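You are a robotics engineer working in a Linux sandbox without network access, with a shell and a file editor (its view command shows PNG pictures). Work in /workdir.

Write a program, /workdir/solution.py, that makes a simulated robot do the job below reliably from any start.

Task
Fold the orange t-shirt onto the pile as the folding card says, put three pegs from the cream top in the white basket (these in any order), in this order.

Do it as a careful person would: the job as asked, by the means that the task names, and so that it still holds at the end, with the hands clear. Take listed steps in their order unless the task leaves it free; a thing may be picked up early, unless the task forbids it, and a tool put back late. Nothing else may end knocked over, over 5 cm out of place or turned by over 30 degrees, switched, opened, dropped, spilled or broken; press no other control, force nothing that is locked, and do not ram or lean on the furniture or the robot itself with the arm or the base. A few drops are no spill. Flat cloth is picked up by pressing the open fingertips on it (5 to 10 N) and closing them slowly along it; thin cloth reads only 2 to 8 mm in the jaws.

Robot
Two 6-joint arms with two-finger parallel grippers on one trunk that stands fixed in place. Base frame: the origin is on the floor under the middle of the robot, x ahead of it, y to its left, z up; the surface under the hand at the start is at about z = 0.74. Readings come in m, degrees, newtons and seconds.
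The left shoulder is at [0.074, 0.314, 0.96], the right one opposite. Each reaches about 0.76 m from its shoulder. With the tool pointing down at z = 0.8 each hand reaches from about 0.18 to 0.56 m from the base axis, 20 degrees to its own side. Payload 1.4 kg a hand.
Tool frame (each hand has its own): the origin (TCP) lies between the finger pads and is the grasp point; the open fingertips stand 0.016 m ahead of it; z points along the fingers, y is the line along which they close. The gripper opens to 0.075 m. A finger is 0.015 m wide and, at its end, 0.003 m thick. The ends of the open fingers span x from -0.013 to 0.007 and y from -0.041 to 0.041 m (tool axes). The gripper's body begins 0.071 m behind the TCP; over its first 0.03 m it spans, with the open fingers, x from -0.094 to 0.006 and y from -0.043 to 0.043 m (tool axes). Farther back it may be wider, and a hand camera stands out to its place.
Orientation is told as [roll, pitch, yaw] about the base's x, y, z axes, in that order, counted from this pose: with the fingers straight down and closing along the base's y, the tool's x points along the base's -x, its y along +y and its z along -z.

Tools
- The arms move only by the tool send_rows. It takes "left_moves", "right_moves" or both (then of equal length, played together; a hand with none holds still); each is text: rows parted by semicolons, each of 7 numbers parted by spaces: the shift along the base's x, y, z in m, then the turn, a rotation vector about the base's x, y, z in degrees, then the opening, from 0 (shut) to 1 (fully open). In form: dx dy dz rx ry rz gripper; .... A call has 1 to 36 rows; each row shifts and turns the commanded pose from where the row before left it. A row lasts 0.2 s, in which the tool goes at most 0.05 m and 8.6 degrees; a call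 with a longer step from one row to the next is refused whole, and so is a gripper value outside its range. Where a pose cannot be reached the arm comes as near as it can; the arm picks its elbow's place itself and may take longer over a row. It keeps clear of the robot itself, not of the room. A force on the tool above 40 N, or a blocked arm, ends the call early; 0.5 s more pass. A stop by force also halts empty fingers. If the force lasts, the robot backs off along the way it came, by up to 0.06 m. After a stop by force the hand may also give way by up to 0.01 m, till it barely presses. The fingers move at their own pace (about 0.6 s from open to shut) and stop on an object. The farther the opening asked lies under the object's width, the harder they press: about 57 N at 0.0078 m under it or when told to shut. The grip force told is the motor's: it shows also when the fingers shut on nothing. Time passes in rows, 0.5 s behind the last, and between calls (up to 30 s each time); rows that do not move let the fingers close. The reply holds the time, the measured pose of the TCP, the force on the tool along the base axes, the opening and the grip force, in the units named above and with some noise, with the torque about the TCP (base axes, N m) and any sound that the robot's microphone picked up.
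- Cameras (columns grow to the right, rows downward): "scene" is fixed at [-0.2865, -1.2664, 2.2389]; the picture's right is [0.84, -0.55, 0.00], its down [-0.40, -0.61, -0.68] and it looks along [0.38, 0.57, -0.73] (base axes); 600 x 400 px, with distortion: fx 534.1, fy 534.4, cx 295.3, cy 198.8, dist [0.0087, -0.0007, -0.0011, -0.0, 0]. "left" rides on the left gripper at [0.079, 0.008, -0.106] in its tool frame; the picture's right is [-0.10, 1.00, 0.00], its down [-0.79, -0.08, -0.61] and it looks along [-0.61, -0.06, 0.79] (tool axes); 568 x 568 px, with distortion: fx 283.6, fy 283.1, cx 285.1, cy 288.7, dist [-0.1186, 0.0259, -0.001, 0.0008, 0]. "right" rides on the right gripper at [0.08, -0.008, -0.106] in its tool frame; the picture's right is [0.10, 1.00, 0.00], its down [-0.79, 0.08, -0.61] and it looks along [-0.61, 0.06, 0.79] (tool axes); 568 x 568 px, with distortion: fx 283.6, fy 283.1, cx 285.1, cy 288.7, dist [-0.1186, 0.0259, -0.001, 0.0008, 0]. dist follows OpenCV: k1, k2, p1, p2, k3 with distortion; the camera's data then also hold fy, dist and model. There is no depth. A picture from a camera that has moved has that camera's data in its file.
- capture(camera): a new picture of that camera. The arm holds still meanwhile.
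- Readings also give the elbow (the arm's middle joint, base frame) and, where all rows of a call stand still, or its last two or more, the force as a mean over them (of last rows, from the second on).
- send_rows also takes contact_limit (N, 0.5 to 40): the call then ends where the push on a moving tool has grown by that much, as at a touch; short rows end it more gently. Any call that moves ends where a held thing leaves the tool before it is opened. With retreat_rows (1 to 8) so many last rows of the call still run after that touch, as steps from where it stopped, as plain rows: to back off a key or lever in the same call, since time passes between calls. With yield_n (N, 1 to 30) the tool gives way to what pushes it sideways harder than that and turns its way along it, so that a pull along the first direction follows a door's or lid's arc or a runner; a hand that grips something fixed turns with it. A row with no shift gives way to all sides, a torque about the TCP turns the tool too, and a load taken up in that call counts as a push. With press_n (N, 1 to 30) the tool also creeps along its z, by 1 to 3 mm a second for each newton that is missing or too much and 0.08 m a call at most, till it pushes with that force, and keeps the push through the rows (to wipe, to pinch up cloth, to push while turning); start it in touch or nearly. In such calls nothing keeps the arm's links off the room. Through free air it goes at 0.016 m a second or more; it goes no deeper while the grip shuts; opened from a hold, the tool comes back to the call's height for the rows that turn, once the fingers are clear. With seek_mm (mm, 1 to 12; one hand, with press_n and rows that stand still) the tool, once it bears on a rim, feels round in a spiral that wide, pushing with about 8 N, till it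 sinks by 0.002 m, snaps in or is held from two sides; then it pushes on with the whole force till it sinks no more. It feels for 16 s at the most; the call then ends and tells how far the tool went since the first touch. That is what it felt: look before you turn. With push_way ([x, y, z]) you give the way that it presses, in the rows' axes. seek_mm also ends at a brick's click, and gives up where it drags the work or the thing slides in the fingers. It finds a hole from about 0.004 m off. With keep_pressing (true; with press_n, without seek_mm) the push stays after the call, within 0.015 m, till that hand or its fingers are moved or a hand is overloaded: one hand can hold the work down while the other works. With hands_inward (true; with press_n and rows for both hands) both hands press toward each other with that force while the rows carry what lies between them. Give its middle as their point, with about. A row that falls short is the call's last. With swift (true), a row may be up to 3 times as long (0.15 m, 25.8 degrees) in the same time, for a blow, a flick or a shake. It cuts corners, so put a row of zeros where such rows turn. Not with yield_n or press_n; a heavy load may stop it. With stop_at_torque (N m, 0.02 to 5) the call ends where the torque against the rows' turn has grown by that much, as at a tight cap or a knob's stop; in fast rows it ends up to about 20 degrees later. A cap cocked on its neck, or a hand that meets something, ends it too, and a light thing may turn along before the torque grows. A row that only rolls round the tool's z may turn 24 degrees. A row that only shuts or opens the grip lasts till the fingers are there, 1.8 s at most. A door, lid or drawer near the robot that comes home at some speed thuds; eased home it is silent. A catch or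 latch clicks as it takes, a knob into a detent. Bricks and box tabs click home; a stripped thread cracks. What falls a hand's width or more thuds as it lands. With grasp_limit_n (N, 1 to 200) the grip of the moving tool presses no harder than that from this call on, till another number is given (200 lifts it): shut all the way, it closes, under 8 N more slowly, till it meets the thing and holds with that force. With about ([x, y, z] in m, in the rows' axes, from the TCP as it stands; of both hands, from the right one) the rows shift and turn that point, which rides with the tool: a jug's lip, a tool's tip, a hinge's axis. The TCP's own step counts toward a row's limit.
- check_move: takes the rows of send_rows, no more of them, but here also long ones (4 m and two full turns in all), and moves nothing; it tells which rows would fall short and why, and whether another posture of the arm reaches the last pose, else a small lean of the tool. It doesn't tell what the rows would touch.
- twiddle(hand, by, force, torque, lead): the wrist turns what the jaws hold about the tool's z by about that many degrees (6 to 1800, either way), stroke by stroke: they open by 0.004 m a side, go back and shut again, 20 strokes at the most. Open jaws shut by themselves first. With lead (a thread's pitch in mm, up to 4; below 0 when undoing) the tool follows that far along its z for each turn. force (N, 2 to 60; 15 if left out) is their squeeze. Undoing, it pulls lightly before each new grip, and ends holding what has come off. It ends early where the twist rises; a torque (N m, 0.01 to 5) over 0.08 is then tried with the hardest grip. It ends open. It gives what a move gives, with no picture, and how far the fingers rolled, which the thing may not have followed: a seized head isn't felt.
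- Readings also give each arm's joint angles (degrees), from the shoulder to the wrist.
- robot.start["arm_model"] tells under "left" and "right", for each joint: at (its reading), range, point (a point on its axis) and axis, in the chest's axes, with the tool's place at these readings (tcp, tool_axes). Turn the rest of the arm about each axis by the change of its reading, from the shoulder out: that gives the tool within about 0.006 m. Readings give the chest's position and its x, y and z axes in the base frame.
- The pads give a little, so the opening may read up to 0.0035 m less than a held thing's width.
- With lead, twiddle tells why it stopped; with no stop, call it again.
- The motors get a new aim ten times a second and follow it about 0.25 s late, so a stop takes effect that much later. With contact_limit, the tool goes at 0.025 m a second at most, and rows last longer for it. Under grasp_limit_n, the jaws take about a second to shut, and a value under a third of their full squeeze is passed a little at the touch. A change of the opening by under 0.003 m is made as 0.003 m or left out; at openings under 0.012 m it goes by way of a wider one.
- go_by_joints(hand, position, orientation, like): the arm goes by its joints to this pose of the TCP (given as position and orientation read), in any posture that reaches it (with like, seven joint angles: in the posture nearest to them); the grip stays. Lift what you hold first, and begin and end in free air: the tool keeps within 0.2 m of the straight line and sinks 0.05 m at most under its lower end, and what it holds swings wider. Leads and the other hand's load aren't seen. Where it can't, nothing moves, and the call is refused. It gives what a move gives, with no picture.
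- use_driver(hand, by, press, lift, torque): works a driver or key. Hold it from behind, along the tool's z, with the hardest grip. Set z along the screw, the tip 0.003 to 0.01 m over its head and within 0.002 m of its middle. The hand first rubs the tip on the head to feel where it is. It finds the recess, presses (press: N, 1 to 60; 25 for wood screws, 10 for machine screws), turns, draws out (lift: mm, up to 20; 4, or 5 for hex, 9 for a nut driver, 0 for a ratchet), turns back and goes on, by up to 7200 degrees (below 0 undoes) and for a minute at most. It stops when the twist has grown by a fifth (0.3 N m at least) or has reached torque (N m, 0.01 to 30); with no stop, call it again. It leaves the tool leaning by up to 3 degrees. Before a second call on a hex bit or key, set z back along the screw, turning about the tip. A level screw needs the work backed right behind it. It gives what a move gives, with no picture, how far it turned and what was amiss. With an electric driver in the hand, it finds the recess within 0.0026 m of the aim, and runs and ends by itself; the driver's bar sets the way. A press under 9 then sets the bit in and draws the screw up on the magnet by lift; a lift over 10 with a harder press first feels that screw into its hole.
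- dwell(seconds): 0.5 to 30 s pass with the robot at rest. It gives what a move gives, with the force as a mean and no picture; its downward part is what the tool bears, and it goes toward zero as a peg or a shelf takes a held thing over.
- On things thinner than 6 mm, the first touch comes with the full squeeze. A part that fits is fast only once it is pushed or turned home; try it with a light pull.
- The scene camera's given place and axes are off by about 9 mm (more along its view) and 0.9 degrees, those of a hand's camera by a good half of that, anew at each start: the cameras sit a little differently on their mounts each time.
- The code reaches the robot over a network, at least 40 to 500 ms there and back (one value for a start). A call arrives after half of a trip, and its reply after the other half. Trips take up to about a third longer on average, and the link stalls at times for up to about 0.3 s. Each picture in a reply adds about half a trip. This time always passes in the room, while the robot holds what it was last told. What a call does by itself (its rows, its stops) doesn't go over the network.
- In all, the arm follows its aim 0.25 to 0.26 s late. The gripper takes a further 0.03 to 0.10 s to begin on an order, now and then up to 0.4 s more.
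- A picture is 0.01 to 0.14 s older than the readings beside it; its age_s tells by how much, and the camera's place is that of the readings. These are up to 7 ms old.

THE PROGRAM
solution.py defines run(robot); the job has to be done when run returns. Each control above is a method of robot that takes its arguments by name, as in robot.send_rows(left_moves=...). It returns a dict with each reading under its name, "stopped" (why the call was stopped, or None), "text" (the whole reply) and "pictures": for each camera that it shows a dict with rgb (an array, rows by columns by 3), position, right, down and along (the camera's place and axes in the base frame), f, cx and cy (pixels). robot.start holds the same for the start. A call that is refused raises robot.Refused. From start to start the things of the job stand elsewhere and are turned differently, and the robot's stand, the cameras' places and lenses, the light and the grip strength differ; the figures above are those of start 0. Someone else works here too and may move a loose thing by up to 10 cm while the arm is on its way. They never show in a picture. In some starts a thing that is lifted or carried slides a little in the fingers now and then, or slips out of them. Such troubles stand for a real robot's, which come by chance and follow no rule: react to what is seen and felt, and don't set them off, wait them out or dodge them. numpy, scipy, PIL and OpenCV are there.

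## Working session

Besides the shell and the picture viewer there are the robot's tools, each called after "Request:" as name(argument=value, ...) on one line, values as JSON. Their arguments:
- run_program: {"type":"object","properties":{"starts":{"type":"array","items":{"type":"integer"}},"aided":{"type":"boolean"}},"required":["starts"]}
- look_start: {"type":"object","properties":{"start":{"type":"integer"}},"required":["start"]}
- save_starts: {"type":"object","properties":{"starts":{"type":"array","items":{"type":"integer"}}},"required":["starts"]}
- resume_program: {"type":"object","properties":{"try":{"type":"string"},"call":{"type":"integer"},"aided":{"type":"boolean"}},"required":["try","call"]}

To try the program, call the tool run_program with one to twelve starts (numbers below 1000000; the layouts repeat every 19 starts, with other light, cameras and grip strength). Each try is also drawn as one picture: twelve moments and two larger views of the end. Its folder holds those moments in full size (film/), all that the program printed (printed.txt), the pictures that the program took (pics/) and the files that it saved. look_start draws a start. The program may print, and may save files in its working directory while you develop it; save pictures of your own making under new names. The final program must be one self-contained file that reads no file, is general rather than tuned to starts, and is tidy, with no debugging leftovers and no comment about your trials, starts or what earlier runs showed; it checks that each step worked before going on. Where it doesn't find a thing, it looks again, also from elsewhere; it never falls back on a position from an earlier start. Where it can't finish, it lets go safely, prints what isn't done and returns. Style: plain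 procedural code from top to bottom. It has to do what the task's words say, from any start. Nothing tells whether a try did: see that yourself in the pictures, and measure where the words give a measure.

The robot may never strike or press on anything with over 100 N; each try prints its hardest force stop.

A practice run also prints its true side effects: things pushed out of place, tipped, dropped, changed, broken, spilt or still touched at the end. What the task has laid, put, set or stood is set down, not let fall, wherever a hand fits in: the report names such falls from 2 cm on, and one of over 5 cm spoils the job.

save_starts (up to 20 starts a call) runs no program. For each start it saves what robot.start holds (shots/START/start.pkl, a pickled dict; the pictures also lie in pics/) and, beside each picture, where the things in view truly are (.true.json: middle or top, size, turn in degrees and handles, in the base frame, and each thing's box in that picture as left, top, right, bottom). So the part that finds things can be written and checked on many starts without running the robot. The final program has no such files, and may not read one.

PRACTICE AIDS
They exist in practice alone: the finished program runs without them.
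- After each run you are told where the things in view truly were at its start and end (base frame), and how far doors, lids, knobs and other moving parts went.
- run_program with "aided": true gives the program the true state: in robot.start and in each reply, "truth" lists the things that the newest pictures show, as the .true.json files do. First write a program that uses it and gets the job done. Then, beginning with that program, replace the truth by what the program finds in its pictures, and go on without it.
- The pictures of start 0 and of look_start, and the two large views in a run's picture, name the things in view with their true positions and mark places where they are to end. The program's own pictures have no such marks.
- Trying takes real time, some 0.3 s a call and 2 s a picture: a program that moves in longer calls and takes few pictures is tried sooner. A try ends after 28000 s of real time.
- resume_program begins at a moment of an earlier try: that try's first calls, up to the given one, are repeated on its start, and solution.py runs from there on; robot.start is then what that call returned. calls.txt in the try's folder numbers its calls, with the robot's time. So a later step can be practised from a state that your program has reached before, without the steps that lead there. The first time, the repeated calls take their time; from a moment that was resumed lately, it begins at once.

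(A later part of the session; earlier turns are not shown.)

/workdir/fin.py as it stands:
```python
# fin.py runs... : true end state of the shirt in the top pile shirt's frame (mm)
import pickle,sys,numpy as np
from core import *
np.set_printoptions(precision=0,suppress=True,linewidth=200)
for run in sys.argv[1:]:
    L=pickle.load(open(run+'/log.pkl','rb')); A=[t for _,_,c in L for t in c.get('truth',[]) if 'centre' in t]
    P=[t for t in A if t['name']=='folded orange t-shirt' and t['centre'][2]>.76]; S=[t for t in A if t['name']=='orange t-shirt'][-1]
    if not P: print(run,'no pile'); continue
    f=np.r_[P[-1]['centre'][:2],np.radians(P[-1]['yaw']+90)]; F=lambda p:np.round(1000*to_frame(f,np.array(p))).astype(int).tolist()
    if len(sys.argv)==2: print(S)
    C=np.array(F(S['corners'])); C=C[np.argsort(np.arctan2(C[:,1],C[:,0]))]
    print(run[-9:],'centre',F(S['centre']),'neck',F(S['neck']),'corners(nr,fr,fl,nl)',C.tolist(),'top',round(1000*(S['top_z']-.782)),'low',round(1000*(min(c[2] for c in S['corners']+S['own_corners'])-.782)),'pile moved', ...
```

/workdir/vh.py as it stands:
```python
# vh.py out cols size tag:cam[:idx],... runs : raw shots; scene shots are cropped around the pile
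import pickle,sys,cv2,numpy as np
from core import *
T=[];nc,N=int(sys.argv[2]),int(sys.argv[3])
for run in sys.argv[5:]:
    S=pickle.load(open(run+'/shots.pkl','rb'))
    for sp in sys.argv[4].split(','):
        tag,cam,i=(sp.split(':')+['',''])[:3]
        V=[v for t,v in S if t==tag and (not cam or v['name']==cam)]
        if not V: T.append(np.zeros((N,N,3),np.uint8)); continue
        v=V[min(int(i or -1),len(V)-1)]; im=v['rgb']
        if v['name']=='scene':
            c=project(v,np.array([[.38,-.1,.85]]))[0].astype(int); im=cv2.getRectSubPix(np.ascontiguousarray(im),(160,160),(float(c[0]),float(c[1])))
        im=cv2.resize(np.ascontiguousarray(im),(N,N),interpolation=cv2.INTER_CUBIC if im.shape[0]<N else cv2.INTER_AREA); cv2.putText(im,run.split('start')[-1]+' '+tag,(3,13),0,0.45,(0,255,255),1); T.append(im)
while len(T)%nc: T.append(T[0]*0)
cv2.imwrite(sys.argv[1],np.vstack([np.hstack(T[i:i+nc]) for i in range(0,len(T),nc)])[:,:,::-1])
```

```bash
cd /workdir && python3 sv.py v/a.png 8 near,slid,far,turned runs/026_*; for d in runs/026_*; do echo "=== $d"; awk '/MARK patted/{f=1} /MARK home/{f=0} f' $d/say.txt | grep -E "^(push|PILE|HOME)|stop=[^N]" | sed -E 's/ rot \[[^]]*\]//g; s/array//g; s/\] \[.*\] [0-9]+ error/] err/' | cut -c1-160; done
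```

```text
=== runs/026_start25
PILE [ 0.4838 -0.2039  0.1431] err [  5.6583   1.6727 -44.1502] 0.8066649 stack (([1., 8.]), -2.0)
push [ 0.1222 -0.2692] [[0.16, 0.1], [inf, 0.12]]
pushed r [5.3 6.6 2.9]
pushed r [ 6.4  6.6 -0.6]
PILE [ 0.4847 -0.3195 -0.2739] err [  6.0917   5.116  -59.6587] 0.80611384 stack (([-1., -1.]), -3.0)
push [ 0.1298 -0.0599] [[0.1, 0.0], [inf, 0.0]]
pushed r [5.  4.5 1. ]
pushed r [7.7 5.6 3.1]
PILE [ 0.4603 -0.4424 -0.3021] err [  7.3423   2.1123 -52.9684] 0.7999131 stack (([-2., -1.]), -3.0)
HOME [ -3.3651   5.4531 161.9562] true [ -1.9284  15.0094 104.7198] ([-3.0, -6.0], -74, -67, 'top', 28)
=== runs/026_start30
PILE [ 0.4822 -0.1258  0.2291] err [  0.9034  -7.6938 -31.131 ] 0.77314776 stack (([1., 8.]), -3.0)
push [ 0.0839 -0.185 ] [[0.32, 0.22], [inf, inf]]
pushed r [5.9 8.2 5.4]
pushed r [ 9.8 10.7  2.6]
PILE [ 0.4893 -0.2044 -0.0776] err [ -1.2789  -5.387  -23.683 ] 0.7605921 stack (([-1., -2.]), -3.0)
push [ 0.0896 -0.114 ] [[0.28, 0.06], [inf, inf]]
pushed r [6.  6.1 3.5]
pushed r [5.8 3.8 0.5]
PILE [ 0.4808 -0.2994 -0.1494] err [ -3.2849  -7.3228 -25.6788] 0.74752647 stack (([-0., -4.]), -2.0)
HOME [ -4.2598  -5.4787 108.387 ] true [-3.0631  3.9519 52.3599] ([-6.0, -4.0], 14, 6, 'top', 30)
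=== runs/026_start46
PILE [ 0.3538 -0.177   0.0776] err [  8.2966   5.6254 -29.9454] 0.82960427 stack (([1., 4.]), -3.0)
push [ 0.0862 -0.1321] [[0.0, 0.0], [inf, inf]]
pushed r [-1.6  2.1 -7. ]
pushed r [-0.4  2.8 -2.8]
PILE [ 0.3622 -0.2578 -0.0239] err [ 10.3558   8.1382 -26.6438] 0.8465617 stack (([-2.,  0.]), -3.0)
push [0.0912 0.1178] [[0.0, 0.0], [inf, 0.0]]
pushed r [-0.1  5.1 -3.3]
pushed r [-0.   4.2 -0.1]
PILE [ 0.3722 -0.3406  0.1163] err [ 13.0406   8.6302 -26.1202] 0.8202536 stack (([1., 5.]), -3.0)
HOME [  5.7274   8.5092 -63.7469] true [  3.1912   5.9006 -69.8132] ([-6.0, 0.0], -14, -11, 'top', 38)
=== runs/026_start53
PILE [ 0.4364 -0.2694  0.0799] err [  4.3907   3.1597 127.8542] 0.8597232 stack (([-2., -0.]), -3.0)
push [ 0.1195 -0.0353] [[0.0, 0.0], [inf, 0.0]]
pushed r [-0.7  3.7 -7.2]
pushed r [ 1.4  3.2 -0.8]
PILE [ 0.4331 -0.3925  0.0924] err [  3.6479   3.0081 140.3543] 0.8392171 stack (([-2., -1.]), -2.0)
push [ 0.1178 -0.0059] [[0.0, 0.0], [0.0, 0.0]]
pushed r [ 0.5  3.2 -6.9]
pushed r [ 0.2  3.1 -2.1]
PILE [ 0.4301 -0.5105  0.1391] err [  3.1655   4.0006 134.6958] 0.8040732 stack (([-2., -1.]), -3.0)
push [0.1181 0.0834] [[0.0, 6.1], [0.0, 0.0]]
pushed r [3.7 1.  5.3]
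pushed r [ 8.1 -0.1  6.4]
PILE [ 0.4497 -0.6234  0.1463] err [ 4.3689 11.3433 54.6204] 0.70933324 stack (([-1., 14.]), 0.0)
HOME [   7.576     4.5816 -101.1958] true [ 11.0381   2.8568 -69.8132] ([-14.0, -23.0], 175, 157, 'top', 46)
=== runs/026_start70
PILE [ 0.4471 -0.204   0.1122] err [  0.151   10.2647 -63.3723] 0.7516568 stack (([1., 3.]), -3.0)
push [ 0.1102 -0.0986] [[0.0, 0.0], [inf, 0.0]]
pushed r [ 0.6  3.8 -7.4]
pushed r [-0.1  4.8 -2.1]
PILE [ 0.4638 -0.2944  0.0585] err [  0.1679  10.5275 -64.6862] 0.73497266 stack (([1., 1.]), -3.0)
push [ 0.1197 -0.138 ] [[0.0, 0.0], [0.0, 0.0]]
  #131 send_rows [] t=272.1 wall=2254 stop=stopped in row 4 (right hand): the force on the tool passed its limit at 40 N (the readings are from after the stop);
pushed r [-3.2  6.4 -8.1]
pushed r [-2.7  6.3 -1.4]
PILE [ 0.4721 -0.3923 -0.0397] err [ -1.2825   9.5291 -75.6328] 0.71543795 stack (([-2., -4.]), -3.0)
push [ 0.0707 -0.0574] [[0.0, 0.0], [0.0, 0.0]]
pushed r [ 0.8  4.1 -6. ]
pushed r [ 0.9  3.4 -2.9]
PILE [ 0.4739 -0.4453 -0.0534] err [ -1.4715   8.4357 -71.8608] 0.7067201 stack (([-1., -5.]), -3.0)
push [ 0.0882 -0.1016] [[0.0, 0.0], [0.0, 0.0]]
pushed r [2.8 4.1 3.4]
pushed r [6.6 3.7 2.9]
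PILE [ 0.4734 -0.5169 -0.1535] err [  -1.2594    7.955  -102.2022] 0.720372 stack (([-1., -6.]), -2.0)
push [ 0.0167 -0.0136] [[0.0, 0.0], [0.0, 0.0]]
pushed r [ 1.3 -0.4  0.9]
pushed r [6.8 1.1 4. ]
PILE [ 0.4735 -0.5193 -0.1736] err [  -2.1657    7.5254 -104.8437] 0.7230668 stack (([-1., -7.]), -2.0)
push [0.0143 0.0024] [[0.0, 0.0], [0.0, 0.0]]
pushed r [2.6 0.3 3.9]
pushed r [6.3 0.6 3.5]
PILE [ 0.4729 -0.5199 -0.1739] err [  -1.8165    6.9214 -105.0856] 0.719159 stack (([-1., -7.]), -2.0)
push [0.0136 0.0033] [[0.0, 0.0], [0.0, 0.0]]
pushed r [ 2.7 -0.5  1.2]
pushed r [3.8 1.  0.4]
PILE [ 0.4719 -0.5204 -0.176 ] err [  -2.8102    7.3856 -107.1585] 0.7176148 stack (([-1., -6.]), -2.0)
HOME [  -1.7423   13.1655 -112.1432] true [ -2.2397  12.9609 -34.9066] ([1.0, -4.0], -129, -187, 'top', 34)
=== runs/026_start71
PILE [ 0.4708 -0.2445 -0.0166] err [  1.7528   0.8573 -66.3314] 0.74174184 stack (([-1., -3.]), -2.0)
push [0.1204 0.111 ] [[0.0, 0.0], [inf, 0.0]]
  #139 send_rows [] t=251.6 wall=2574 stop=stopped in row 4 (right hand): the force on the tool passed its limit at 40 N (the readings are from after the stop);
pushed r [-5.1  5.6 -6.3]
pushed r [-5.8  5.7 -2.9]
PILE [ 0.4847 -0.3512  0.1395] err [ -0.0139   2.9199 -49.8045] 0.7340085 stack (([2., 2.]), -3.0)
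push [0.1272 0.0028] [[0.0, 0.0], [0.0, 0.0]]
pushed r [ 1.9  1.  -6.4]
pushed r [4.8 1.3 1.5]
PILE [ 0.5138 -0.4716  0.1643] err [  0.3504   0.138  -59.9909] 0.7330703 stack (([3., 3.]), -2.0)
push [ 0.1306 -0.025 ] [[0.0, 8.0], [0.0, 0.0]]
pushed r [6.1 3.2 6.1]
pushed r [ 5.1 -2.4  8.3]
PILE [ 0.5408 -0.5602  0.2279] err [-9.3857 32.9776 38.589 ] 0.56574094 stack (([-2., 49.]), -1.0)
push [ 0.0379 -0.0835] [[1.92, 6.0], [0.0, 0.0]]
pushed r [ 9.8 -4.3  8.6]
pushed r [13.1 -3.  10. ]
PILE [ 0.5458 -0.5785  0.1788] err [-7.6469 32.6336 24.3534] 0.5753873 stack (([-0., 49.]), -1.0)
push [ 0.019  -0.0418] [[0.86, 6.0], [0.0, 0.0]]
pushed r [ 1.1 -6.5  6.3]
pushed r [ 4. -0.  8.]
PILE [ 0.5505 -0.5902  0.1335] err [-6.2031 32.8994 31.4284] 0.574667 stack (([-1., 46.]), -1.0)
HOME [ 0.743   6.912  12.9969] true [   7.3844  -25.8934 -157.0796] ([21.0, -8.0], -97, -104, 'top', 34)
```

View /workdir/v/a.png

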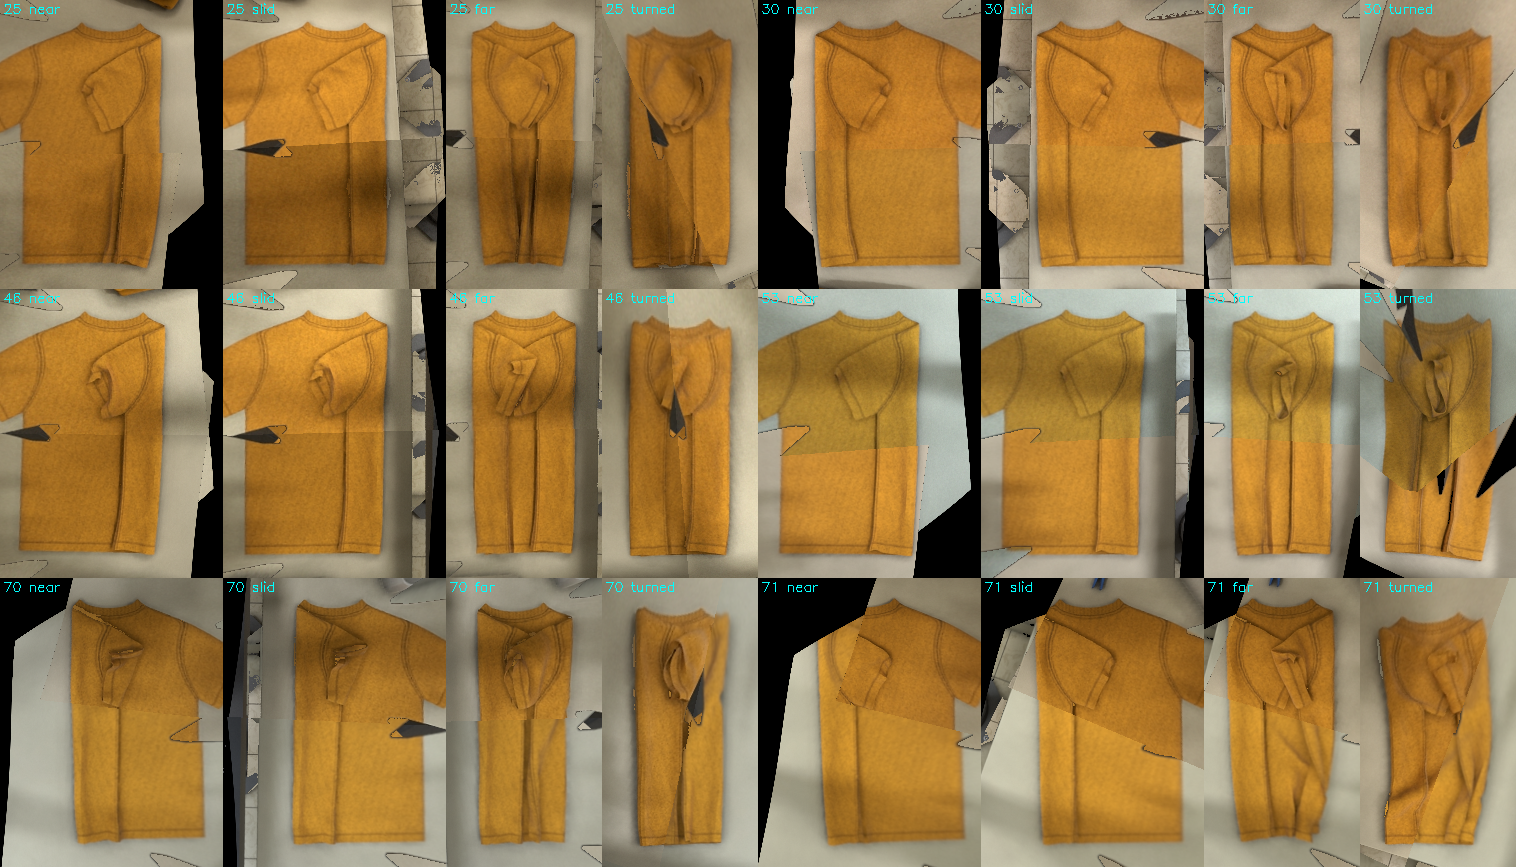

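```bash
cd /workdir && H=.14 python3 ctop.py v/a.png 4 0.0007 patted runs/026_start{25,30,46,70,71} runs/025_start{39,55,66}; python3 vh.py v/b.png 4 400 hanging:right,hanging:left runs/026_start{25,30,46,53,70,71}; python3 fin.py runs/025_start{39,55,66}
```

```text
5_start39 centre [10, 0] neck [108, -3] corners(nr,fr,fl,nl) [[-98, -77], [106, -99], [112, 92], [-72, 98]] top 30 low 3 pile moved [-81.  42.] -2.0
5_start55 centre [-1, -11] neck [93, -16] corners(nr,fr,fl,nl) [[-96, -106], [114, -94], [107, 89], [-93, 83]] top 29 low -2 pile moved [-21.  31.] -1.0
5_start66 centre [-5, -1] neck [87, -3] corners(nr,fr,fl,nl) [[-96, -81], [73, -113], [105, 61], [-82, 94]] top 34 low -4 pile moved [-88.  34.] -8.0
```

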